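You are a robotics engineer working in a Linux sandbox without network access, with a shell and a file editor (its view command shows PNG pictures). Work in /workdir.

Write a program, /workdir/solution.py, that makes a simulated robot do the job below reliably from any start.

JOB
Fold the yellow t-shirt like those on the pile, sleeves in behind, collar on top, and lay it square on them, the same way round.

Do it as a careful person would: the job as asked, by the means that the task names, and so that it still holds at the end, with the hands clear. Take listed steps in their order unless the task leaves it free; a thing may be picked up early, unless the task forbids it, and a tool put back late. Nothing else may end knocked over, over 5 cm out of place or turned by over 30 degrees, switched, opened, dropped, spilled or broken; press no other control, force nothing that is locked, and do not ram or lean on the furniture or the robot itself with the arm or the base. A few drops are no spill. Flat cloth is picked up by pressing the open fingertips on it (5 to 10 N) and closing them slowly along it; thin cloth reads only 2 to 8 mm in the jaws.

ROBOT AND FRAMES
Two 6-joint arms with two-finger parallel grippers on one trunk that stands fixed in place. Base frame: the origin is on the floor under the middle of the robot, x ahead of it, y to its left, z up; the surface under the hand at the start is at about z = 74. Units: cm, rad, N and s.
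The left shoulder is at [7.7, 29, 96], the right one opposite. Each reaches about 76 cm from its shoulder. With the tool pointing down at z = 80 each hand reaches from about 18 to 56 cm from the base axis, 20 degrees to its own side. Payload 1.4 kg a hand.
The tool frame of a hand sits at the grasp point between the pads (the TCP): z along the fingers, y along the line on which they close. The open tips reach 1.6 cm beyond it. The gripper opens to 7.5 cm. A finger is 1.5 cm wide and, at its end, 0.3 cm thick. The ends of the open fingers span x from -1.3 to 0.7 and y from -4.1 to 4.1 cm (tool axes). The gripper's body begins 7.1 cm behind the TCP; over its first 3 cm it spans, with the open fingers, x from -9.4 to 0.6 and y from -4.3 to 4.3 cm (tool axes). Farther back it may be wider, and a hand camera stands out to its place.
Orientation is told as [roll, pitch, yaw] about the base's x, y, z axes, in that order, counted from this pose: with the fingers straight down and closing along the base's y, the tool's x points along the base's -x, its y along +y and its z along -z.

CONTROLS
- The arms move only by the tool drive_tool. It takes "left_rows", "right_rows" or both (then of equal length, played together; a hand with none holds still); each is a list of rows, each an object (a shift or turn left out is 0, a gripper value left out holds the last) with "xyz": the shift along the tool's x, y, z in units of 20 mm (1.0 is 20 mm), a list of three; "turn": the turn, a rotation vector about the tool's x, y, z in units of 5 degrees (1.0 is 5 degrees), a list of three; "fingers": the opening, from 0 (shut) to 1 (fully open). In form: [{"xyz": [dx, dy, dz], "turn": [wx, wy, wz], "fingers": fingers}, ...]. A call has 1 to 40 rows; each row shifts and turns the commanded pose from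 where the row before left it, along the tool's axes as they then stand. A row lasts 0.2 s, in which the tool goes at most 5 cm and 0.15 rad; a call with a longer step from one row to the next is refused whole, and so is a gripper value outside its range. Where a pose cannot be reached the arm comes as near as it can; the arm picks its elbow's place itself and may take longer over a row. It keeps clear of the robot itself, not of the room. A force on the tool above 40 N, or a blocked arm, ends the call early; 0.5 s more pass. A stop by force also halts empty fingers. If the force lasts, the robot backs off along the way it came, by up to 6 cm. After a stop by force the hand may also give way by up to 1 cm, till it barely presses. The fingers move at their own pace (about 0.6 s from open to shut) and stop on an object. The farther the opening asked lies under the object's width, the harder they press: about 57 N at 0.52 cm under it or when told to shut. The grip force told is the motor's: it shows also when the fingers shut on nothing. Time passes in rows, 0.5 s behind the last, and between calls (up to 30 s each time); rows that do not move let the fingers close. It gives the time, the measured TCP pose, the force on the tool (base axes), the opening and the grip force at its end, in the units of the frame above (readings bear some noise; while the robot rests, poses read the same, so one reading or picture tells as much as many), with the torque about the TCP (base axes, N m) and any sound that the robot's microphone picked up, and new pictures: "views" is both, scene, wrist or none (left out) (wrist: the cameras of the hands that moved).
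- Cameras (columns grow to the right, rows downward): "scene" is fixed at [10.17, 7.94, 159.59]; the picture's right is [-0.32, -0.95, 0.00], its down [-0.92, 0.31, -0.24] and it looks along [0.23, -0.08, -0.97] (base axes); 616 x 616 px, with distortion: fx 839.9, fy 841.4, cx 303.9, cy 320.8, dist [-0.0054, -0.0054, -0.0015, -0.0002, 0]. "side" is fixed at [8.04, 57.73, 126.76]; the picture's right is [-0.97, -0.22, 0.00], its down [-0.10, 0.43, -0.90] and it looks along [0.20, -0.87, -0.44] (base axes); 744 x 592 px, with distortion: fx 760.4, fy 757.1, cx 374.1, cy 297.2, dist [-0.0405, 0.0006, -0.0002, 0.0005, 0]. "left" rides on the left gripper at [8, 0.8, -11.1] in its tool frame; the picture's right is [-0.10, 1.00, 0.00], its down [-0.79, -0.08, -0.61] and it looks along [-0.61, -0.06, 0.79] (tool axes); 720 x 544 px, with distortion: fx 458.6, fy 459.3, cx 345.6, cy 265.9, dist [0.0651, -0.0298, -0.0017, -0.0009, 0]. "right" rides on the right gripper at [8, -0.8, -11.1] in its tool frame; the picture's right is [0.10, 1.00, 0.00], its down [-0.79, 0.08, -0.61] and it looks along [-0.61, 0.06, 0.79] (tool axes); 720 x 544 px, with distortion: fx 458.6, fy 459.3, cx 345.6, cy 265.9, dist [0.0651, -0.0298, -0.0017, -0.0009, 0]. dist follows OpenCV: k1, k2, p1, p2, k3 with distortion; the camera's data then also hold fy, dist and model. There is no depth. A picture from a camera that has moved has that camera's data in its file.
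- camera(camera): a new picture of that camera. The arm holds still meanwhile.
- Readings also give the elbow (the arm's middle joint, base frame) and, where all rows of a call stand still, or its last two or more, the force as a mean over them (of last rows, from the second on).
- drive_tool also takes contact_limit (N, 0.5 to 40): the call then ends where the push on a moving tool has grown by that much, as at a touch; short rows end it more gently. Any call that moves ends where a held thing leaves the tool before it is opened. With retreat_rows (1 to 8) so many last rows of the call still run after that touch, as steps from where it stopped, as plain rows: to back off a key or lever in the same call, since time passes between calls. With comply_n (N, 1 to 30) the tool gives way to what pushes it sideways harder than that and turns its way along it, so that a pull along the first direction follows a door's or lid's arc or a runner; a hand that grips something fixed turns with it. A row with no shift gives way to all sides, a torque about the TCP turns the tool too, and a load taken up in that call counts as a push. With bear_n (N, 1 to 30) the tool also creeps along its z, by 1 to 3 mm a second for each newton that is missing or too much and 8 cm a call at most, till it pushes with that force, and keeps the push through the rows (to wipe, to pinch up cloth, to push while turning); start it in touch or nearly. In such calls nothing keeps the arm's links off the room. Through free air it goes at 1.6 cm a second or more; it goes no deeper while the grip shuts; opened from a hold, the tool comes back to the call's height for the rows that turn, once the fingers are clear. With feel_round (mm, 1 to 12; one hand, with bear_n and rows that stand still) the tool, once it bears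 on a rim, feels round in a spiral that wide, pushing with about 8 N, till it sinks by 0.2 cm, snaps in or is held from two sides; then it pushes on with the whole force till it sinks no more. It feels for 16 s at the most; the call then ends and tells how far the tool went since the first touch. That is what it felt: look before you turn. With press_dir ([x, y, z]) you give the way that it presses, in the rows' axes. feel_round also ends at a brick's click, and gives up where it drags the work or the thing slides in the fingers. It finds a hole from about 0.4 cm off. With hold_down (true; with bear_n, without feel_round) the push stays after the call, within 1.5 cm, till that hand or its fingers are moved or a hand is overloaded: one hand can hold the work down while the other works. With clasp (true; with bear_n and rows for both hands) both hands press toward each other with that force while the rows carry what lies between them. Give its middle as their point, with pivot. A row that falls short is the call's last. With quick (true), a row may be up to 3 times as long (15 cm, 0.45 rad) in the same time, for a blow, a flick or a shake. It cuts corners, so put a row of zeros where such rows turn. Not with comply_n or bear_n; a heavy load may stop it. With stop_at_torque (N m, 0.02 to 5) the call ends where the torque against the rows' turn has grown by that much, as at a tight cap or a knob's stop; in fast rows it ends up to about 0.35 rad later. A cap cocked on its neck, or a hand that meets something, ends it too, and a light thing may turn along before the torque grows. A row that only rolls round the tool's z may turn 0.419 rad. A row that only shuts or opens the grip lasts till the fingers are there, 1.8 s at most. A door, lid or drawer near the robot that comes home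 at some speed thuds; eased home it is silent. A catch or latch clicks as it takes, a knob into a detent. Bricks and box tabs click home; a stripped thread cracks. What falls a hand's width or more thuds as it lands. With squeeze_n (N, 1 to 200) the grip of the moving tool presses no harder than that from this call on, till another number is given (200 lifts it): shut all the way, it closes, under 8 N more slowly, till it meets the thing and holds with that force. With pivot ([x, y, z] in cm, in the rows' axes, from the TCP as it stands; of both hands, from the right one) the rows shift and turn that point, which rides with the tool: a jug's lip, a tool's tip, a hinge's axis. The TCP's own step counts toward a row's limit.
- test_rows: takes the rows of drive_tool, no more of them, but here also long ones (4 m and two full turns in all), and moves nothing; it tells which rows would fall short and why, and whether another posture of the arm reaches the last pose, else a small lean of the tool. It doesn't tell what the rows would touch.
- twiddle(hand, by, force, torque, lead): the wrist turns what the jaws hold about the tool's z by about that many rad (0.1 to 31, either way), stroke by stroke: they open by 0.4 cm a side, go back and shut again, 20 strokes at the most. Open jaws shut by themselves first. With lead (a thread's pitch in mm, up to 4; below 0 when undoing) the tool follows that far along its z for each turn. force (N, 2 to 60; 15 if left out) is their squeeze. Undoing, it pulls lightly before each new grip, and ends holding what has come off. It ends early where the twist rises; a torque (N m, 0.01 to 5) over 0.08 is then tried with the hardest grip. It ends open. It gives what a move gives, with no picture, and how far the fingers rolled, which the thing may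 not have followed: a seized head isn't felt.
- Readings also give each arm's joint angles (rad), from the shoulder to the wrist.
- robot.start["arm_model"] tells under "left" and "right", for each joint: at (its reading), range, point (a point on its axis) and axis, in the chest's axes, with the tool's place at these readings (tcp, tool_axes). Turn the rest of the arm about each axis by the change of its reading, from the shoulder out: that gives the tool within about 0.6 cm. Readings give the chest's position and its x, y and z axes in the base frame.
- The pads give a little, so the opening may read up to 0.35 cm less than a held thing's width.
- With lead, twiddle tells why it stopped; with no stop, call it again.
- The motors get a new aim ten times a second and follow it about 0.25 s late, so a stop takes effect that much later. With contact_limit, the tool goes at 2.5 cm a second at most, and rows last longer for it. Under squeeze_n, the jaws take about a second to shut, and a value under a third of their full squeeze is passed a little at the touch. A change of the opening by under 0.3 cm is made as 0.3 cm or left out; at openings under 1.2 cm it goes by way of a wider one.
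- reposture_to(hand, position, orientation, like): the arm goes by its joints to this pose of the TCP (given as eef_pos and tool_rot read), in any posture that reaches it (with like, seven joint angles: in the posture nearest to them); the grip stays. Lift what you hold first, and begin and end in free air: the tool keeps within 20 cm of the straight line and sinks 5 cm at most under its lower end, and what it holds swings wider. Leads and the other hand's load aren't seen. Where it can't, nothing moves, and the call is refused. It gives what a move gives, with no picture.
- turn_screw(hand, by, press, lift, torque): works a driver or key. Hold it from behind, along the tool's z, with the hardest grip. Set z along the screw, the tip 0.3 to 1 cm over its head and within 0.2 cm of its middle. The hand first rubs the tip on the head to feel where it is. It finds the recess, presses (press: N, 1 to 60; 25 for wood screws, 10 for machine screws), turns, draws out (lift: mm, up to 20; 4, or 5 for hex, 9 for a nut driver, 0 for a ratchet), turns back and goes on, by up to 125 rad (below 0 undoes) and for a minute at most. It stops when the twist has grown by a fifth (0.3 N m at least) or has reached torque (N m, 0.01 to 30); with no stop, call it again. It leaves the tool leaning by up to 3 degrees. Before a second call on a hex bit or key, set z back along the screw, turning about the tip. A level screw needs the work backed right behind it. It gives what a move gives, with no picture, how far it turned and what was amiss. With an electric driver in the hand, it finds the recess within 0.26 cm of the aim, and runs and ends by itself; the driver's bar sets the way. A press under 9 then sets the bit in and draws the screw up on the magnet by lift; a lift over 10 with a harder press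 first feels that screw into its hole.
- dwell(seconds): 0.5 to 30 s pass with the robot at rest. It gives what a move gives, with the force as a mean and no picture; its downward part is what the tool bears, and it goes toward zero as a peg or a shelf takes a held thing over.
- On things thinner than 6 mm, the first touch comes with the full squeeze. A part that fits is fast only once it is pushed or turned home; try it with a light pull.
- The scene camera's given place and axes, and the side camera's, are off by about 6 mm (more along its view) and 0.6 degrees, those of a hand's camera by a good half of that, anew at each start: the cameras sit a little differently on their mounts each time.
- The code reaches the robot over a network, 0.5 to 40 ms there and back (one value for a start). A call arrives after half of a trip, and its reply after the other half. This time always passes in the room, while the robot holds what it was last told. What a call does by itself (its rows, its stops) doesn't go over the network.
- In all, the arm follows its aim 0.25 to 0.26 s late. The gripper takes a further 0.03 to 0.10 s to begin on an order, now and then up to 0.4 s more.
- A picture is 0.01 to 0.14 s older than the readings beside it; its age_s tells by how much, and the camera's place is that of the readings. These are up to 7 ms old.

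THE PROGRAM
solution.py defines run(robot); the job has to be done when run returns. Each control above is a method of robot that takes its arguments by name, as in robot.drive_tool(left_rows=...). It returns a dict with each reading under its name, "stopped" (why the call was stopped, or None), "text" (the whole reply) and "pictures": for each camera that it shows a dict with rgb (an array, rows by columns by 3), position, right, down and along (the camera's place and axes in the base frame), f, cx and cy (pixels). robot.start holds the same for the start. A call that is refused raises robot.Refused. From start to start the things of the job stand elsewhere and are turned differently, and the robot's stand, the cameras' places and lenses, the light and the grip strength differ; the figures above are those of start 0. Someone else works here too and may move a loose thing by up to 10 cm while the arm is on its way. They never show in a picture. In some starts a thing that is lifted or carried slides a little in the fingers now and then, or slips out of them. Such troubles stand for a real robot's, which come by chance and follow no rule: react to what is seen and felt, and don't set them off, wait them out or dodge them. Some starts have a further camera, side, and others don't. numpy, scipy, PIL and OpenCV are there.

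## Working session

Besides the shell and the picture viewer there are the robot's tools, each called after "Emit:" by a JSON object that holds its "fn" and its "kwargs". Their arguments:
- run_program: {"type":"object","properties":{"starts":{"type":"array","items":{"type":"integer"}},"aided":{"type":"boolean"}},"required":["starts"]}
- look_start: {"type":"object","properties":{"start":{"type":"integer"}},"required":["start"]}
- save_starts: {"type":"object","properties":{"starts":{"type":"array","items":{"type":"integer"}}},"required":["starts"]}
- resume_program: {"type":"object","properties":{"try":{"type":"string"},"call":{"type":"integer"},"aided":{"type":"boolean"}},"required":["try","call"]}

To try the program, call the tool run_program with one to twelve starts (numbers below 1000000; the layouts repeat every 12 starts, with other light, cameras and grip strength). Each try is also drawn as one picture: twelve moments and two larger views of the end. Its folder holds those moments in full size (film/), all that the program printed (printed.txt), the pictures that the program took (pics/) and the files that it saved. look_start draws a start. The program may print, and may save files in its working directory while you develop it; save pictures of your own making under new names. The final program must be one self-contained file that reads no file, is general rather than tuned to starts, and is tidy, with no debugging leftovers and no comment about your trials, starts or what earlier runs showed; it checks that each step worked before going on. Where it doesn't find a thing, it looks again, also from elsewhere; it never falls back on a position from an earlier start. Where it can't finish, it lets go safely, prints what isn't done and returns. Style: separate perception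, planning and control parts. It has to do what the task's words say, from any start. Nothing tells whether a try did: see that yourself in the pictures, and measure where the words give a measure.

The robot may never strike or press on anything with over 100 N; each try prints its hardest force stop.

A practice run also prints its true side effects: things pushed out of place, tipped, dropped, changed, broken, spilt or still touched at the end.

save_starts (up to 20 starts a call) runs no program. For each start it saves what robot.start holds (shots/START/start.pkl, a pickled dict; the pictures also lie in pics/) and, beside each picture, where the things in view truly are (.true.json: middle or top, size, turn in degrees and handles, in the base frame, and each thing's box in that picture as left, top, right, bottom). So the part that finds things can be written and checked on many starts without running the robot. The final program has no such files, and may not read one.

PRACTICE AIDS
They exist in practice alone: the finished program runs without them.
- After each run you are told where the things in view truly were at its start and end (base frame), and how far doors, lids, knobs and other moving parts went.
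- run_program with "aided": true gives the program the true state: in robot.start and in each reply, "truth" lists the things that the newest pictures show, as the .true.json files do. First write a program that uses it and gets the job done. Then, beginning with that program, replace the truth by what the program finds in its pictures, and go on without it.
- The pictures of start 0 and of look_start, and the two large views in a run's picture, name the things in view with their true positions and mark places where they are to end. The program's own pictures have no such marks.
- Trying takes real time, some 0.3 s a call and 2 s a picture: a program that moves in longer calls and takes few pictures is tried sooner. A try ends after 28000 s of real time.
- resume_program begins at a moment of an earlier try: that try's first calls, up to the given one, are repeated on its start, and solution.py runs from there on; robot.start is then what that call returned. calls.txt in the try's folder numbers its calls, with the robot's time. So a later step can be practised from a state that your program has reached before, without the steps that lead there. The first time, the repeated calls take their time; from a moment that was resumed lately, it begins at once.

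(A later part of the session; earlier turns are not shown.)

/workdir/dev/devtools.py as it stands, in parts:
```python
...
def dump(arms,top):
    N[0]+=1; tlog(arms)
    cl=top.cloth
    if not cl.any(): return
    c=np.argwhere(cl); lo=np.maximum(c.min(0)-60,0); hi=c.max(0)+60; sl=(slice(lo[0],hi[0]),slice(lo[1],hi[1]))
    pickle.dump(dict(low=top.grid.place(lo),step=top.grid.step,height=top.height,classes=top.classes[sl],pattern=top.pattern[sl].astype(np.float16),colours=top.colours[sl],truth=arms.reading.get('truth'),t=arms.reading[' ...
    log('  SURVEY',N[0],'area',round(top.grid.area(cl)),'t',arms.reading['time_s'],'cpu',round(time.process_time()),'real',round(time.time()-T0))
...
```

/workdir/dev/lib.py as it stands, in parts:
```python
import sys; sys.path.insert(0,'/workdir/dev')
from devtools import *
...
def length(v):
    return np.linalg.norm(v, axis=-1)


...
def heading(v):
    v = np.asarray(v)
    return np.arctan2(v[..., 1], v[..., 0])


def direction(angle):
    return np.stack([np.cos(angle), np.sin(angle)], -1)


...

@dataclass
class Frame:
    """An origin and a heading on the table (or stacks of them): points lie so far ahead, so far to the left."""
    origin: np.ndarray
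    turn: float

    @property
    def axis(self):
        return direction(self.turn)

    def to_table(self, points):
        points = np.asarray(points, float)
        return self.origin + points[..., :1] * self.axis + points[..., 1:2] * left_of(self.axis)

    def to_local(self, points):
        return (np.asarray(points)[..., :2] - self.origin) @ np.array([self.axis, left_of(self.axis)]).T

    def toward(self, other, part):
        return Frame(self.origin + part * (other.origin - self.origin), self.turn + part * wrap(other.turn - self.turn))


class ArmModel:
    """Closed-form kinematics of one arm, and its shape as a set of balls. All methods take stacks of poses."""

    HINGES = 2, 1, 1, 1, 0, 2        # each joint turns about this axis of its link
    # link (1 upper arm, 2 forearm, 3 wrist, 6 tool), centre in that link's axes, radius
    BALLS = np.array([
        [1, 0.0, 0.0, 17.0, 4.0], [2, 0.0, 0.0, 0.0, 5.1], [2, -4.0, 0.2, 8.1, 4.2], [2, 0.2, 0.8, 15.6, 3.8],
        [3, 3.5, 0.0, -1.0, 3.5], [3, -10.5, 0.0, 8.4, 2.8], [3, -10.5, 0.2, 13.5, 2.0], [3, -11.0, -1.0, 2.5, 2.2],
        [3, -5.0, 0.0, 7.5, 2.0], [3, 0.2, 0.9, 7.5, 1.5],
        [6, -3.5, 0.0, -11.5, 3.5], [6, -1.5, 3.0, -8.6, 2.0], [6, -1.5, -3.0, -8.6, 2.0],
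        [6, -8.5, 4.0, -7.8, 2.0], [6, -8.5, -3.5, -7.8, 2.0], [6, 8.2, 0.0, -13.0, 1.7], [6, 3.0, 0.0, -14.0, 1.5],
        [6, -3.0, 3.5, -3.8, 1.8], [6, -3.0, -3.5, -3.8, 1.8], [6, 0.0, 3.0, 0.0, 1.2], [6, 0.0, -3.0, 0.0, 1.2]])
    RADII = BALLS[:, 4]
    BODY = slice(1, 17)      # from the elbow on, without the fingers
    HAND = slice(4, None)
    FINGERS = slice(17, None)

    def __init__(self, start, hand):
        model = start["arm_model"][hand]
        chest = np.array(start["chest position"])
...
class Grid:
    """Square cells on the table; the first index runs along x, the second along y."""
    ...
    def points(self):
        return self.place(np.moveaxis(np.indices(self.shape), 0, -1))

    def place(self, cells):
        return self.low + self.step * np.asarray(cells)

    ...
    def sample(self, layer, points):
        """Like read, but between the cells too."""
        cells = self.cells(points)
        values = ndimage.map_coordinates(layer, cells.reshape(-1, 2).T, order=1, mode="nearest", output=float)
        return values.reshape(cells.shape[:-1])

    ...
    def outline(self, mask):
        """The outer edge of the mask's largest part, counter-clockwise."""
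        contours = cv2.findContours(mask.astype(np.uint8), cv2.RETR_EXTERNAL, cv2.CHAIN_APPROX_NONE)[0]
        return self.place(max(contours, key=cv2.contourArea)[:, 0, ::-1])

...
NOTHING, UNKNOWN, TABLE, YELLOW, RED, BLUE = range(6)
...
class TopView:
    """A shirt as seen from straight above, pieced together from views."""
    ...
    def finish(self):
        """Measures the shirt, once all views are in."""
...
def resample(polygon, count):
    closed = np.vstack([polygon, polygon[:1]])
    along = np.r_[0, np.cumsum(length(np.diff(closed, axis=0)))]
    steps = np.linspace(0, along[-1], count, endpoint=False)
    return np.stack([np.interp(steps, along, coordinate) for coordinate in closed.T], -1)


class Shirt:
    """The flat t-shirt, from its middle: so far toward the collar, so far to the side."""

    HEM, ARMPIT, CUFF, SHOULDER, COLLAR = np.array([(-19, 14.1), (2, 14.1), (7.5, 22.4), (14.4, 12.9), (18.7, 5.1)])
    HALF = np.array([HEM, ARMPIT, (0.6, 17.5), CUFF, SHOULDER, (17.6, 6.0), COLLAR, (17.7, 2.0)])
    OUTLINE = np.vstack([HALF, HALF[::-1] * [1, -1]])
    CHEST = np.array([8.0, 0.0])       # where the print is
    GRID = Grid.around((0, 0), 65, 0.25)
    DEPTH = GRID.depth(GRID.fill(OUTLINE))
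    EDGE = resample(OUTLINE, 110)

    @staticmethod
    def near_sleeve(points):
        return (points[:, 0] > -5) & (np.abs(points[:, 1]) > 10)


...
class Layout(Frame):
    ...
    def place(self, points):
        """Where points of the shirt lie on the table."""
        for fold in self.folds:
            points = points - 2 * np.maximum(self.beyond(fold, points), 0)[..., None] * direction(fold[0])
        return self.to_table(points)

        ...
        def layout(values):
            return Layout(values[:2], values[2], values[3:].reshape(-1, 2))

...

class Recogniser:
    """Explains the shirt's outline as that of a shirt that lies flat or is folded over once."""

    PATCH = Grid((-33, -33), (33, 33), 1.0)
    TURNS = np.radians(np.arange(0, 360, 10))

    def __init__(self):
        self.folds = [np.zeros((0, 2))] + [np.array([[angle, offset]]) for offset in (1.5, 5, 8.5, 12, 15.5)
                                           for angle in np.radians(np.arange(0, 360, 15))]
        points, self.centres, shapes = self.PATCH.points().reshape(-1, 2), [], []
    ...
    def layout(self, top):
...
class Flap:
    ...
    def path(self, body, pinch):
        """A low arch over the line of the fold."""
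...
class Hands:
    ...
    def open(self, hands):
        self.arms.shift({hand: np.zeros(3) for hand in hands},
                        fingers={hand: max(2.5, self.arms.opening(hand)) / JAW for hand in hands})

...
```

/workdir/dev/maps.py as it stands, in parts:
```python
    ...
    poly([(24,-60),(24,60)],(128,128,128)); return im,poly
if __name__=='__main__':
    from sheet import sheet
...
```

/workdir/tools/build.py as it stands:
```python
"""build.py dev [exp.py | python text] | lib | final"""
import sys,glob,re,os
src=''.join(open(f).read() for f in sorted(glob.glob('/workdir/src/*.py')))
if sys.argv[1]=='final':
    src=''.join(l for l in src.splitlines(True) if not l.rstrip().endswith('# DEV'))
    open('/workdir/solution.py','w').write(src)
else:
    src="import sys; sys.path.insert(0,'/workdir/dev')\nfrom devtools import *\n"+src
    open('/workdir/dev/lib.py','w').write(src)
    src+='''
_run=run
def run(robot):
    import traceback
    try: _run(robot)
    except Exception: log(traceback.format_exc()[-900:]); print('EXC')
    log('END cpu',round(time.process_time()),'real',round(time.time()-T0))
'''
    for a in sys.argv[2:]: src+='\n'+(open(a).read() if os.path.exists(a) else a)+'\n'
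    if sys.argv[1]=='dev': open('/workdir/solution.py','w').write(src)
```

View /workdir/v/a.jpg

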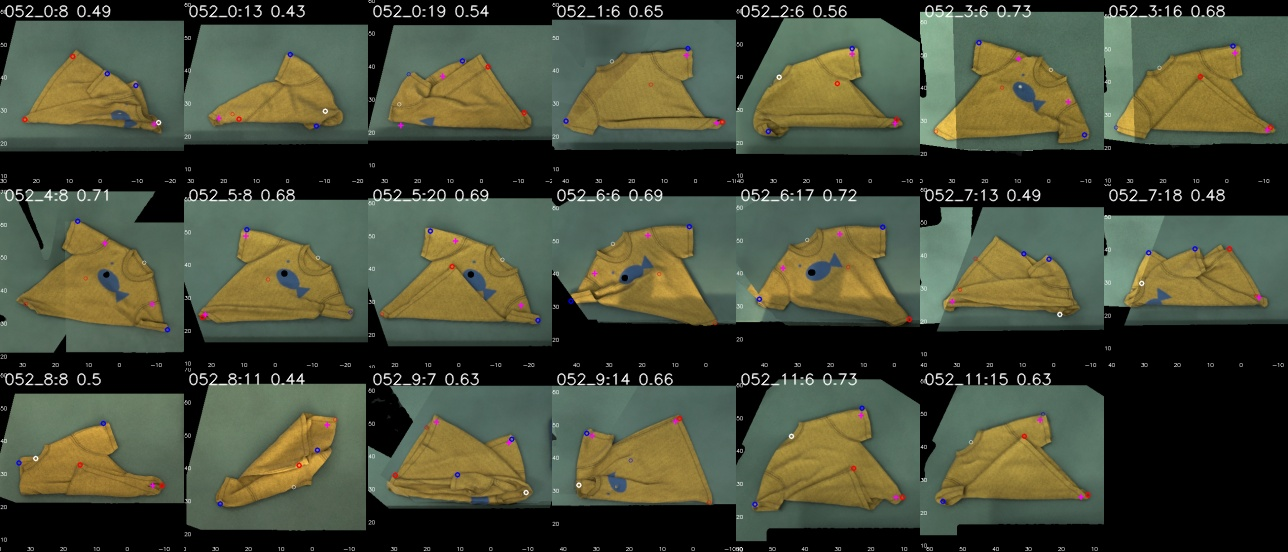

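```bash
cd /workdir; python3 - <<'E'
import sys; sys.path.insert(0,'tools'); from sub import sub
sub('src/c2_shirt.py',
("""    CHEST = np.array([8.0, 0.0])       # where the print is
""","""    CHEST = np.array([8.0, 0.0])       # where the print is
    NECK = np.array([17.7, 0.0])
"""),
("""class Recogniser:
""",'''@dataclass
class Yoke(Frame):
    """The pose of the shirt's upper part, where collar and shoulders lie open and form a piece of the outline."""
    misfit: float = 0.0
    face: int = 1            # 1 up, -1 down

    BAND = Grid((13.0, -11.25), (21.0, 12.0), 0.75).points().reshape(-1, 2)
    BAND = BAND[np.abs(Shirt.GRID.sample(Shirt.DEPTH, BAND)) < 1.2]
    DEPTH = Shirt.GRID.sample(Shirt.DEPTH, BAND)
    WEIGHT = np.where(np.abs(BAND[:, 1]) < 8, 1.0, 0.5)

    @classmethod
    def misses(cls, top, frame):
        seen = np.clip(top.grid.sample(top.depth, frame.to_table(cls.BAND)), -2.5, 2.5)
        return (seen - cls.DEPTH) * cls.WEIGHT

    @classmethod
    def best(cls, top):
        def frame(values):
            return Frame(values[:2] - Shirt.NECK[0] * direction(values[2]), values[2])

        necks = resample(top.outline, 220)
        turns = heading(np.roll(necks, -11, 0) - np.roll(necks, 11, 0)) - np.pi / 2
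        origins = necks - Shirt.NECK[0] * direction(turns)
        rough = np.abs(cls.misses(top, Frame(origins[:, None], turns[:, None]))).mean(-1)
        if top.print_at is not None:
            rough += 0.1 * np.maximum(length(origins + Shirt.CHEST[0] * direction(turns) - top.print_at) - 3, 0)
        yokes = []
        for pick in rough.argsort()[:8]:
            fit = optimize.least_squares(lambda values: cls.misses(top, frame(values)), np.r_[necks[pick], turns[pick]],
                                         x_scale=(1, 1, 0.1), loss="soft_l1", f_scale=0.3, max_nfev=20)
            yoke = cls(frame(fit.x).origin, fit.x[2], math.sqrt(2 * fit.cost / len(cls.BAND)), -1)
            if top.print_at is not None:
                yoke.face = 1
                yoke.misfit += 0.1 * max(0.0, length(yoke.to_table(Shirt.CHEST) - top.print_at) - 3.5)
            yokes.append(yoke)
        return min(yokes, key=lambda yoke: yoke.misfit)


class Recogniser:
'''))
E
python3 tools/build.py lib; cat > dev/ytest.py <<'E'
import sys,glob,pickle; sys.path.insert(0,'/workdir/dev')
from lib import *
def load(f):
    d=pickle.load(open(f,'rb')); sh=np.array(d['classes'].shape)
    t=TopView(Grid(d['low'],d['low']+sh*d['step'],d['step']),d['height']); t.classes=d['classes']; t.pattern=d['pattern'].astype(np.float32)
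    y=[x for x in d['truth'] or [] if 'yellow' in x['name']]
    return t,(y[0] if y else None)
if __name__=='__main__':
  R=[]
  for f in sorted(sum((glob.glob(f'/workdir/runs/{r}_start*/top*.pkl') for r in sys.argv[1:]),[])):
    try:
        t,y=load(f)
        if y is None or (t.classes==YELLOW).sum()<(t.classes==RED).sum(): continue
        t.finish()
    except Exception as e: continue
    k=Yoke.best(t); err=k.to_local(np.array(y['neck']))-Shirt.NECK
    R.append((k.misfit,f.split('/')[-2].replace('start','')+':'+str(int(f[-6:-4])),round(t.area),k.face,err,np.degrees(k.turn)%360,None if t.print_at is None else k.to_local(t.print_at)))
  R.sort(key=lambda r:r[0]); pickle.dump(R,open('/tmp/y.pkl','wb'))
  for face in (1,-1):
    print('face',face)
    print(' | '.join(f"{r[0]:.2f} {r[1]} a{r[2]} "+('ok' if length(r[4])<1.6 else f'BAD{length(r[4]):.0f}') for r in R if r[3]==face and r[0]<0.42))
E
time python3 dev/ytest.py 052
```

```text
face 1
0.08 052_5:8 a818 ok | 0.10 052_3:6 a877 ok | 0.11 052_10:7 a1122 ok | 0.12 052_6:6 a820 ok | 0.14 052_11:12 a1103 ok | 0.14 052_5:20 a829 ok | 0.14 052_10:8 a1133 ok | 0.14 052_10:11 a1145 ok | 0.14 052_3:17 a1103 ok | 0.15 052_10:9 a1150 ok | 0.15 052_8:21 a1055 ok | 0.16 052_10:10 a1159 ok | 0.16 052_9:8 a969 ok | 0.16 052_1:7 a1099 ok | 0.16 052_4:17 a1052 ok | 0.17 052_2:7 a1076 ok | 0.18 052_9:9 a1101 ok | 0.19 052_8:16 a1031 ok | 0.19 052_10:12 a1151 ok | 0.20 052_2:8 a984 ok | 0.21 052_2:16 a1047 ok | 0.21 052_3:9 a990 ok | 0.22 052_6:17 a877 ok | 0.22 052_11:11 a1113 ok | 0.22 052_7:9 a463 ok | 0.22 052_11:10 a1100 ok | 0.23 052_8:13 a1065 ok | 0.23 052_7:8 a827 ok | 0.24 052_11:8 a1093 ok | 0.24 052_1:8 a1096 ok | 0.24 052_2:13 a1158 ok | 0.24 052_2:15 a672 ok | 0.25 052_11:7 a1082 ok | 0.26 052_3:19 a925 ok | 0.26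 052_8:10 a455 ok | 0.26 052_11:9 a1116 ok | 0.26 052_9:13 a477 BAD16 | 0.27 052_11:13 a558 ok | 0.28 052_11:16 a1069 ok | 0.30 052_3:14 a489 BAD16 | 0.30 052_10:6 a656 BAD2 | 0.32 052_10:14 a450 BAD14 | 0.33 052_0:9 a463 BAD12 | 0.33 052_4:6 a526 BAD6 | 0.34 052_3:18 a828 BAD6 | 0.35 052_7:17 a477 ok | 0.35 052_4:8 a859 BAD9 | 0.35 052_0:17 a503 BAD14 | 0.36 052_8:9 a444 BAD12 | 0.36 052_0:18 a521 BAD17 | 0.36 052_6:15 a495 BAD7 | 0.36 052_3:13 a473 BAD16 | 0.37 052_0:7 a497 BAD12 | 0.38 052_7:15 a586 BAD10 | 0.38 052_7:18 a573 BAD2 | 0.40 052_6:14 a541 ok | 0.41 052_4:5 a546 BAD6 | 0.41 052_9:14 a813 BAD4
face -1
0.09 052_5:10 a1134 ok | 0.09 052_6:22 a1128 ok | 0.09 052_2:14 a1206 ok | 0.10 052_7:6 a639 ok | 0.11 052_4:9 a1134 ok | 0.11 052_7:7 a636 ok | 0.13 052_5:9 a1086 ok | 0.13 052_3:16 a820 ok | 0.14 052_11:15 a745 ok | 0.14 052_1:6 a792 ok | 0.15 052_6:21 a1035 ok | 0.15 052_6:20 a1035 ok | 0.15 052_3:8 a1097 ok | 0.15 052_3:7 a1097 ok | 0.16 052_4:10 a940 ok | 0.17 052_4:11 a920 ok | 0.20 052_1:11 a1176 ok | 0.20 052_1:5 a452 BAD15 | 0.21 052_8:11 a504 BAD9 | 0.22 052_1:10 a1088 ok | 0.22 052_1:9 a1089 ok | 0.23 052_4:14 a716 ok | 0.23 052_4:13 a715 ok | 0.23 052_2:6 a692 ok | 0.24 052_4:12 a796 ok | 0.24 052_4:15 a912 BAD9 | 0.24 052_4:16 a912 BAD9 | 0.24 052_8:4 a482 BAD5 | 0.24 052_7:14 a519 BAD21 | 0.24 052_5:11 a903 ok | 0.24 052_9:10 a980 BAD9 | 0.24 052_10:5 a490 BAD20 | 0.25 052_11:6 a885 ok | 0.25 052_5:19 a484 BAD17 | 0.26 052_6:10 a901 BAD10 | 0.26 052_6:11 a788 ok | 0.27 052_3:12 a527 BAD14 | 0.27 052_6:8 a1077 ok | 0.27 052_6:13 a737 ok | 0.27 052_6:12 a737 ok | 0.27 052_0:13 a489 BAD10 | 0.27 052_9:4 a507 BAD5 | 0.27 052_1:4 a412 BAD11 | 0.27 052_11:4 a361 BAD10 | 0.28 052_0:10 a406 BAD24 | 0.28 052_6:18 a1019 BAD9 | 0.28 052_5:18 a313 BAD13 | 0.28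 052_6:19 a1019 BAD9 | 0.28 052_6:9 a941 BAD11 | 0.28 052_6:5 a532 BAD14 | 0.28 052_0:5 a392 BAD19 | 0.28 052_10:13 a570 BAD10 | 0.29 052_1:12 a919 BAD8 | 0.29 052_1:13 a891 BAD37 | 0.29 052_2:4 a501 BAD3 | 0.29 052_6:4 a497 BAD6 | 0.29 052_9:5 a416 BAD16 | 0.30 052_2:5 a504 BAD11 | 0.30 052_4:7 a436 BAD14 | 0.30 052_7:4 a397 BAD4 | 0.30 052_5:6 a476 BAD29 | 0.30 052_0:16 a431 BAD14 | 0.30 052_11:5 a481 BAD6 | 0.30 052_5:13 a694 ok | 0.30 052_5:4 a510 BAD6 | 0.30 052_6:7 a1010 BAD35 | 0.31 052_0:14 a401 BAD16 | 0.31 052_9:12 a470 ok | 0.31 052_5:12 a734 ok | 0.31 052_3:15 a468 BAD10 | 0.31 052_8:6 a452 BAD9 | 0.31 052_8:8 a583 BAD10 | 0.31 052_5:17 a328 BAD12 | 0.31 052_11:14 a555 ok | 0.31 052_3:5 a522 BAD10 | 0.31 052_5:14 a670 BAD28 | 0.31 052_5:16 a319 BAD12 | 0.31 052_4:4 a393 BAD5 | 0.32 052_8:17 a984 BAD14 | 0.32 052_8:18 a984 BAD14 | 0.32 052_5:5 a426 BAD28 | 0.32 052_0:15 a494 BAD8 | 0.32 052_0:4 a385 BAD14 | 0.33 052_7:16 a358 BAD7 | 0.33 052_7:12 a464 BAD9 | 0.33 052_8:5 a528 BAD7 | 0.33 052_2:10 a951 BAD20 | 0.34 052_2:9 a952 BAD20 | 0.34 052_0:12 a495 BAD24 | 0.34 052_0:6 a418 BAD16 | 0.35 052_9:11 a864 BAD3 | 0.35 052_5:7 a534 BAD27 | 0.35 052_6:16 a476 BAD26 | 0.35 052_1:14 a683 ok | 0.36 052_7:13 a577 BAD9 | 0.36 052_10:3 a264 BAD11 | 0.36 052_7:5 a503 BAD24 | 0.36 052_10:1 a264 BAD11 | 0.36 052_8:1 a271 BAD12 | 0.36 052_1:16 a391 BAD14 | 0.36 052_7:11 a458 BAD17 | 0.36 052_8:7 a495 BAD18 | 0.36 052_3:3 a284 BAD11 | 0.36 052_3:1 a284 BAD12 | 0.37 052_2:3 a273 BAD11 | 0.37 052_3:10 a712 BAD9 | 0.37 052_9:3 a276 BAD11 | 0.37 052_8:3 a272 BAD11 | 0.37 052_2:1 a278 BAD12 | 0.37 052_11:3 a270 BAD11 | 0.37 052_0:1 a267 BAD12 | 0.37 052_9:1 a279 BAD10 | 0.37 052_1:1 a271 BAD5 | 0.37 052_3:4 a441 BAD8 | 0.37 052_3:11 a713 BAD9 | 0.37 052_7:1 a277 BAD11 | 0.37 052_11:1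 a268 BAD13 | 0.37 052_5:1 a273 BAD12 | 0.37 052_5:3 a274 BAD11 | 0.37 052_6:1 a272 BAD11 | 0.37 052_1:3 a273 BAD4 | 0.37 052_4:3 a269 BAD11 | 0.37 052_1:17 a399 BAD14 | 0.37 052_7:3 a274 BAD11 | 0.37 052_0:3 a272 BAD11 | 0.38 052_4:1 a271 BAD11 | 0.38 052_6:3 a269 BAD12 | 0.39 052_2:12 a810 BAD16 | 0.39 052_2:11 a810 BAD16 | 0.41 052_8:19 a827 BAD21 | 0.41 052_8:20 a828 BAD21
real	0m19.545s
user	0m18.982s
sys	0m0.272s
```

```bash
cd /workdir; cat > dev/ltest.py <<'E'
from ytest import *
Rg=Recogniser(); R=[]
for f in sorted(glob.glob(f'/workdir/runs/052_start*/top*.pkl')):
    try:
        t,y=load(f)
        if y is None or (t.classes==YELLOW).sum()<(t.classes==RED).sum(): continue
        t.finish()
    except Exception as e: continue
    if t.area<560: continue
    L=Rg.layout(t); C=np.array(y['own_corners'])[:,:2]
    P=L.place(np.array([Shirt.HEM,Shirt.HEM*(1,-1),Shirt.CUFF,Shirt.CUFF*(1,-1)]))
    e=min((length(P[o]-C) for o in ([0,1,2,3],[1,0,3,2])),key=sum); n=length(L.place(Shirt.NECK)-np.array(y['neck'])[:2])
    R.append((L.misfit,f.split('/')[-2][9:]+':'+str(int(f[-6:-4])),round(t.area),np.sort(np.r_[e,n])[2]))
R.sort(key=lambda r:r[2])
print(' | '.join(f"a{r[2]} {r[0]:.2f} {r[1]} "+('ok' if r[3]<4 else f'BAD{r[3]:.0f}') for r in R))
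E
cd dev; time python3 ltest.py
```

```text
a566 1.15 0:11 BAD21 | a568 1.10 0:8 BAD10 | a570 1.26 10:13 BAD9 | a573 1.16 7:18 BAD8 | a577 1.00 7:13 BAD11 | a583 1.07 8:8 ok | a586 1.26 7:15 BAD12 | a625 0.66 0:19 BAD6 | a636 1.15 7:7 BAD9 | a639 1.07 7:6 BAD8 | a651 0.98 8:12 BAD11 | a656 0.87 10:6 ok | a670 0.90 5:14 BAD21 | a672 0.65 2:15 ok | a683 0.81 1:14 BAD29 | a692 0.58 2:6 BAD8 | a694 0.94 5:13 BAD34 | a712 1.19 3:10 BAD13 | a713 1.19 3:11 BAD13 | a715 1.02 4:13 BAD25 | a716 1.01 4:14 BAD25 | a734 0.83 5:12 BAD31 | a737 0.95 6:12 BAD24 | a737 0.94 6:13 BAD24 | a745 0.45 11:15 BAD6 | a773 0.59 9:7 BAD6 | a788 0.96 6:11 BAD34 | a792 0.59 1:6 ok | a796 0.96 4:12 BAD32 | a810 0.31 2:11 ok | a810 0.31 2:12 ok | a813 0.42 9:14 ok | a818 0.39 5:8 ok | a820 0.52 3:16 ok | a820 0.46 6:6 BAD5 | a827 1.40 7:8 BAD8 | a827 0.44 8:19 BAD9 | a828 0.94 3:18 BAD11 | a828 0.44 8:20 BAD9 | a829 0.40 5:20 ok | a848 0.56 8:14 ok | a848 0.56 8:15 ok | a859 0.47 4:8 ok | a864 1.16 9:11 BAD11 | a877 0.60 3:6 ok | a877 0.67 6:17 ok | a885 0.61 11:6 ok | a891 0.63 1:13 ok | a901 0.59 6:10 ok | a903 0.57 5:11 ok | a912 0.71 4:15 ok | a912 0.71 4:16 ok | a919 0.50 1:12 ok | a920 0.49 4:11 ok | a925 0.86 3:19 BAD9 | a940 0.44 4:10 ok | a941 0.54 6:9 ok | a951 0.63 2:10 ok | a952 0.63 2:9 ok | a957 0.98 2:17 ok | a969 0.99 9:8 ok | a980 0.99 9:10 BAD6 | a984 1.11 2:8 ok | a984 0.48 8:17 ok | a984 0.48 8:18 ok | a990 1.09 3:9 BAD6 | a1010 0.89 6:7 BAD5 | a1019 0.77 6:18 ok | a1019 0.77 6:19 ok | a1031 0.81 8:16 BAD7 | a1035 0.73 6:20 BAD7 | a1035 0.73 6:21 BAD7 | a1047 0.85 2:16 ok | a1052 0.80 4:17 ok | a1055 0.75 8:21 ok | a1065 0.71 8:13 ok | a1069 0.83 11:16 BAD5 | a1076 0.81 2:7 ok | a1077 0.63 6:8 BAD6 | a1082 0.67 11:7 BAD9 | a1086 0.74 5:9 BAD7 | a1088 0.65 1:10 ok | a1089 0.63 1:9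 ok | a1093 0.67 11:8 ok | a1096 0.66 1:8 BAD8 | a1097 0.52 3:7 BAD5 | a1097 0.52 3:8 BAD5 | a1099 0.60 1:7 ok | a1100 0.77 11:10 BAD5 | a1101 0.57 9:9 BAD5 | a1103 0.53 11:12 BAD5 | a1103 0.70 3:17 BAD5 | a1113 0.80 11:11 ok | a1116 0.79 11:9 BAD4 | a1122 0.45 10:7 ok | a1128 0.47 6:22 ok | a1133 0.35 10:8 ok | a1134 0.56 4:9 ok | a1134 0.58 5:10 ok | a1145 0.45 10:11 ok | a1150 0.53 10:9 ok | a1151 0.42 10:12 ok | a1158 0.62 2:13 BAD7 | a1159 0.45 10:10 ok | a1176 0.52 1:11 ok | a1206 0.71 2:14 ok
real	0m38.831s
user	0m48.924s
sys	0m0.152s
```

```bash
cd /workdir; ls; wc -l src/*; cat exp/p6.py
```

```text
dev
exp
pics
runs
shots
solution.py
src
src_old
start0
tools
v
  264 src/a_geometry.py
  182 src/b_cameras.py
  133 src/c1_scene.py
  162 src/c2_shirt.py
   69 src/c3_pile.py
  231 src/d_motion.py
  310 src/e_tasks.py
  121 src/f_control.py
  243 src/g_skills.py
  202 src/h_job.py
 1917 total
VAR=dict(sb=3.0,ang=0.45,pull=1,pb=2.6,sc=0.2,back=5.5,flick=2.5)
def skew(yaw): return wrap(2*yaw+np.pi)/2
def fold_hem(job,top):
    H=job.hands; A=job.arms
    strip=Packet.around(top,job.expected.turn); log('  STRIP',show(strip)); a=VAR['ang']
    sp=Spot((strip.size[0]/2-1.8,strip.size[1]/2-1.6),(np.cos(a),np.sin(a)),edge_at,VAR['sb'],6.0)
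    grasp=job.grasps.either_way([spot.pinch(top,strip.to_table,height=0.6,scoop=0.08) for spot in sp.pair()])
    H.take(top,grasp)
    start=strip.to_local(grasp.frame.origin); lane=Frame(strip.to_table((start[0],0)),strip.turn+np.pi)
    hem=start[0]+strip.size[0]/2; collar=strip.size[0]/2-start[0]; log('  HALVE',start,hem,collar)
    h0=dict(H.held); sk={h:skew(h0[h]) for h in HANDS}; H.gap+=0.5
    def go(path,parts,speed=2.5,lean=None):
        H.move({h:[Goal(above(lane.to_table((x,SIDE[h]*H.gap/2)),z),yaw=h0[h]+lane.turn-2*k*sk[h],lean=lean) for (x,z),k in zip(path,parts)] for h in HANDS},speed)
    if VAR['pull']:
        go([(0,4),(-1,9),(-2.5,13)],(0,0.1,0.2)); snap(A)
        t=TopView(job.eyes.AREA,0.6).add(A.view('scene')); p=lane.to_local(t.grid.place(np.argwhere(t.classes==YELLOW))); p=p[np.abs(p[:,1])<5]
        hem=np.percentile(p[:,0],99.5); log('  hem at',hem)
    end=hem-collar+1.0; fold=end-15
    go([(fold-4,14),(fold+3,14.5)],(0.4,0.5)); snap(A)
    go([(fold+9,11.5),(end-2,6.5),(end,2.8)],(0.7,0.9,1),lean=-0.15*lane.axis); snap(A)
    H.release(away_from=lane.to_table((-50,0)))
    job.expected=lane
    return job.lay_on_pile
def lay_on_pile(job):
    H=job.hands; A=job.arms; top=job.eyes.survey(1.5); snap(A)
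    packet,pile=Packet.around(top,job.expected.turn),job.room.pile; log('  PACKET',show(packet))
    side=Spot((packet.size[0]/2-VAR['back'],packet.size[1]/2),(0,1),edge_at,VAR['pb'],6.0)
    grasp=job.grasps.rated({h:spot.pinch(top,packet.to_table,height=1.0,scoop=VAR['sc']) for h,spot in zip(HANDS,side.pair())},pile.turn)
    H.take(top,grasp); snap(A)
    held=packet.to_local(grasp.frame.origin); drop,level=held[0]+packet.size[0]/2+0.5,pile.height+1.0
    f0=Frame(grasp.frame.origin,packet.turn); lane=Frame(pile.to_table(held-[drop-0.5,0]),pile.turn)
    yl={h:yaw_and_lean(A.told[h][1]) for h in HANDS}; off={h:f0.to_local(grasp.pinches[h].place) for h in HANDS}
    def go(stations,speed):
        H.move({h:[Goal(above(l.to_table(off[h]+(x,0)),z),yaw=yl[h][0]+l.turn-f0.turn,lean=Frame(np.zeros(2),l.turn-f0.turn).to_table(yl[h][1])+pitch*l.axis) for l,x,z,pitch in stations] for h in HANDS},speed)
    top_z=drop+level+3
    go([(f0,0,5,0.2),(f0,-2,11,0.5),(f0,-5,top_z,0.8)],2.5); snap(A)
    raised=Frame(f0.to_table((-5,0)),f0.turn)
    go([(raised.toward(lane,p),0,top_z,0.8) for p in (0.33,0.67,1)],2.5); log('  drop',drop)
    go([(lane,*p,k) for p,k in zip(lowering_path(drop,level),(0.8,0.7,0.5,0.3,0.0))],2.0)
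    H.open(HANDS); H.held={}
    A.move({h:[Goal(A.told[h][0]+np.r_[SIDE[h]*VAR['flick']*left_of(lane.axis),z],A.told[h][1]) for z in (0.4,6)] for h in HANDS},1.5)
    return job.inspect
Job.fold_hem=fold_hem; Job.lay_on_pile=lay_on_pile
```

```bash
cd /workdir; cat src/h_job.py
```

```text
# ======================================================================================
# The job
# ======================================================================================

class Job:
    """Each step looks at the shirt, checks the step before it, acts, and returns the step that comes next."""

    MAX_STEPS = 60

    def __init__(self, robot):
        self.start, self.refused = robot.start, robot.Refused
        self.start = start_of(robot)  # DEV
        models = {hand: ArmModel(self.start, hand) for hand in HANDS}
        self.room = Room()
        planner = MotionPlanner(models, self.room)
        self.arms = Arms(robot, planner, Calibration(models))
        self.eyes = Eyes(self.arms, self.room)
        self.hands = Hands(self.arms, self.eyes)
        self.grasps, self.sites, self.recogniser = Grasps(planner), Sites(planner), Recogniser()
        self.lane = None         # of the last lay by one tip
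        self.tip_lays = 0        # so many of these in a row
        self.hangs = []          # the names of the hangs since then
        self.flaps = 0           # so many side folds since the shirt lay flat
        self.expected = None     # how the last step was to leave the shirt

    def run(self):
        step, misses = self.get_bearings, 0
        step = restore(self) or step  # DEV
        for _ in range(self.MAX_STEPS):
            if checkpoint(self, step): return True  # DEV
            try:
                step, misses = step(), 0
            except (Trouble, self.refused) as trouble:
                log("  TROUBLE", trouble)  # DEV
                misses = misses + 1 if isinstance(trouble, Missed) else 0
                if not 0 < misses < 3:
                    self.let_go()
                    step = self.spread if self.room.pile else self.get_bearings
            if step is None:
                return True
        return False

    def let_go(self):
        """After trouble: cloth that still hangs from a hand is laid on the table."""
        self.tip_lays = 0
        hanging = [hand for hand in self.hands.held if self.arms.opening(hand) > Hands.EMPTY
                   and self.arms.tip(hand)[2] > TABLE_Z + 10]
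        with suppress(Trouble, self.refused):
            self.hands.release([hand for hand in HANDS if hand not in hanging[:1]])
            if hanging:
                self.eyes.park([OTHER[hanging[0]]])
                self.lay_by_one_tip(self.arms.tip(hanging[0])[:2])
        with suppress(Trouble, self.refused):
            self.hands.release()

    def get_bearings(self):
        views = [View(name, picture) for name, picture in self.start["pictures"].items()]
        for view in views:
            self.room.add(view)
        self.room.update()
        views = self.eyes.calibrate(self.eyes.survey(2.0).centre) + self.eyes.scan_table()
        self.find_pile(find_patch(views, RED, 5.0, self.room.heights < TABLE_Z + Room.WALL))
        return self.spread

    def find_pile(self, near):
        if near is None:
            raise Trouble("the pile is not in sight")
        self.room.pile = pile_in(self.eyes.survey_stack(RED, near))
        self.room.update()
        log("  PILE", show(self.room.pile))  # DEV

    # Spreading the shirt out, face down with its collar toward the robot

    def spread(self):
        top = self.eyes.survey(0.6 if self.lane else 2.0)
        if top.area > 600 and len(self.hangs) < 6:
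            layout = self.recogniser.layout(top)
            options = list(self.grasps.hangs(top, layout)) if layout.misfit < 1.15 else []
            log("  LAYOUT", show(layout), top.print_at, layout.face(top), [(h.name, h.detour, round(g.cost, 1)) for h, g in options])  # DEV
            if options:
                return self.hang(top, *min(options, key=lambda option: option[0].detour + 0.7 * option[1].cost
                                           + 2.5 * self.hangs[-2:].count(option[0].name)))
        if self.tip_lays >= 2:
            grasp = self.grasps.ends(top, self.lane.axis)
            log("  ENDS", round(grasp.gap, 1), round(grasp.cost, 1))  # DEV
            if grasp.cost < AWKWARD and grasp.gap > (35.5 if self.tip_lays < 4 else 32):
                log("  LAY ends")  # DEV
                self.lay_by_both_hands(top, grasp, BY_BOTH_ENDS, 45)
                return self.spread
        hand_costs = {hand: self.sites.lane(BY_ONE_TIP, [hand], 0)[1] for hand in HANDS}
        grasp = self.grasps.tip(top, self.lane.origin if self.tip_lays else top.centre,
                                {hand: cost - min(hand_costs.values()) for hand, cost in hand_costs.items()})
        self.hands.take(top, grasp)
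        self.lay_by_one_tip(grasp.frame.origin)
        return self.spread

    def lay_by_one_tip(self, place):
        """The point that hung lowest comes to lie at the lane's far end; it is mostly a corner."""
        self.lane, self.hands.gap = self.sites.lane(BY_ONE_TIP, self.hands.held, 0)[0], 0.0
        log("  LAY one tip", show(self.lane))  # DEV
        self.hands.lay(BY_ONE_TIP, Frame(place, 0.0), self.lane)
        self.tip_lays, self.hangs = self.tip_lays + 1, []

    def lay_by_both_hands(self, top, grasp, lay, width):
        lane, cost = self.sites.lane(lay, HANDS, width)
        log("  lane", show(lane), round(cost, 1))  # DEV
        self.hands.take(top, grasp)
        self.hands.lay(lay, grasp.frame, lane)
        self.tip_lays = 0
        return lane

    def hang(self, top, hang, grasp):
        log("  LAY", hang.name, hang.detour)  # DEV
        lane = self.lay_by_both_hands(top, grasp, hang.lay(), hang.width)
        self.hangs.append(hang.name)
        if hang.detour:
            return self.spread
        self.expected = Layout(lane.to_table(hang.laid(np.zeros(2))), lane.turn + np.pi, np.zeros((0, 2)))
        return self.check_flat

    def check_flat(self):
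        top = self.eyes.survey()
        body = self.expected.fitted(top, sleeves=False).fitted(top, sleeves=False)
        cloth = body.to_local(top.points)
        sleeves = [np.sum(side * cloth[:, 1] > Shirt.HEM[1] + 1) * top.grid.step ** 2 for side in (1, -1)]
        log("  FLAT", show(body), np.round(sleeves), top.print_at)  # DEV
        if body.misfit > 0.8 or min(sleeves) < 10 or top.print_at is not None:
            return self.spread
        self.expected, self.flaps = body, 0
        return self.fold_side(top)

    # Folding

    def fold_side(self, top=None):
        top, body = top or self.eyes.survey(), self.expected
        flaps = Flap.due(top, body)
        if not flaps:
            return self.fold_hem(top)
        if self.flaps >= 6:
            raise Trouble("the sides do not stay folded in")
        for flap in flaps:
            log("  FLAP", flap.spot.point)  # DEV
            grasp = self.grasps.either_hand(flap.spot.pinch(top, body.to_table))
            (hand, pinch), = grasp.pinches.items()
            self.hands.take(top, grasp)
            self.hands.turn_over(flap.path(body, pinch), pinch.place)
            self.flaps += 1
        return self.fold_side

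    def fold_hem(self, top):
        strip = Packet.around(top, self.expected.turn)
        log("  STRIP", show(strip))  # DEV
        if np.abs(strip.size - [37.5, 2 * FLAP_LINE]).max() > 3.0 or strip.filled < 0.8:
            raise Trouble("the sides are not folded in neatly")
        corner = replace(STRIP_HEM, point=strip.size / 2 * (-1, 1))
        grasp = self.grasps.either_way([spot.pinch(top, strip.to_table, height=0.6) for spot in corner.pair()])
        self.hands.take(top, grasp)
        fold = strip.size[0] / 2 - self.room.pile.size[0] - 0.5
        span = 2 * (fold - strip.to_local(grasp.frame.origin)[0]) - 0.3
        log("  HALVE", round(span, 1))  # DEV
        lane = Frame(grasp.frame.origin, strip.turn + np.pi)
        self.hands.follow(lane, halving_path(span))
        self.hands.release(away_from=lane.to_table((50, 0)))
        self.expected = strip
        return self.lay_on_pile

    def lay_on_pile(self):
        """Takes the packet by its open end and turns it over onto the pile."""
        self.find_pile(self.room.pile.origin)
        top = self.eyes.survey(1.5)
        packet, pile = Packet.around(top, self.expected.turn), self.room.pile
        log("  PACKET", show(packet))  # DEV
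        if np.abs(packet.size - pile.size).max() > 3.5 or packet.filled < 0.75:
            raise Trouble("the shirt is not folded neatly")
        end = replace(PACKET_END, point=(packet.size[0] / 2 - 1.5, PACKET_END.point[1]))
        grasp = self.grasps.either_way([spot.pinch(top, packet.to_table, height=1.2) for spot in end.pair()], pile.turn)
        self.hands.take(top, grasp, least=0.3)
        snap(self.arms)  # DEV
        held = packet.to_local(grasp.frame.origin) * (1, -1)
        drop, level = held[0] + packet.size[0] / 2 + 0.5, pile.height + 1.0
        lane = Frame(pile.to_table(held - [drop - 0.5, 0]), pile.turn - wrap(grasp.frame.turn - packet.turn - np.pi))
        self.hands.follow(grasp.frame, raising_path(drop, level + 3))
        snap(self.arms)  # DEV
        raised = Frame(grasp.frame.to_table((drop, 0)), grasp.frame.turn)
        self.hands.carry([(raised.toward(lane, part), 0, drop + level + 3) for part in (0.33, 0.67, 1)])
        self.hands.follow(lane, lowering_path(drop, level), 2.0)
        self.hands.release(away_from=lane.to_table((-30, 0)))
        return self.inspect

    def inspect(self):
        pile = self.room.pile
        top = self.eyes.survey_stack(YELLOW, pile.origin)
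        packet = Packet.around(top, pile.turn)
        log("  FINAL", show(packet), pile.to_local(packet.origin), np.degrees(wrap(packet.turn - pile.turn)).round(1))  # DEV
        self.eyes.park()


def run(robot):
    if not Job(robot).run():
        print("The shirt is not folded and laid on the pile.")
```

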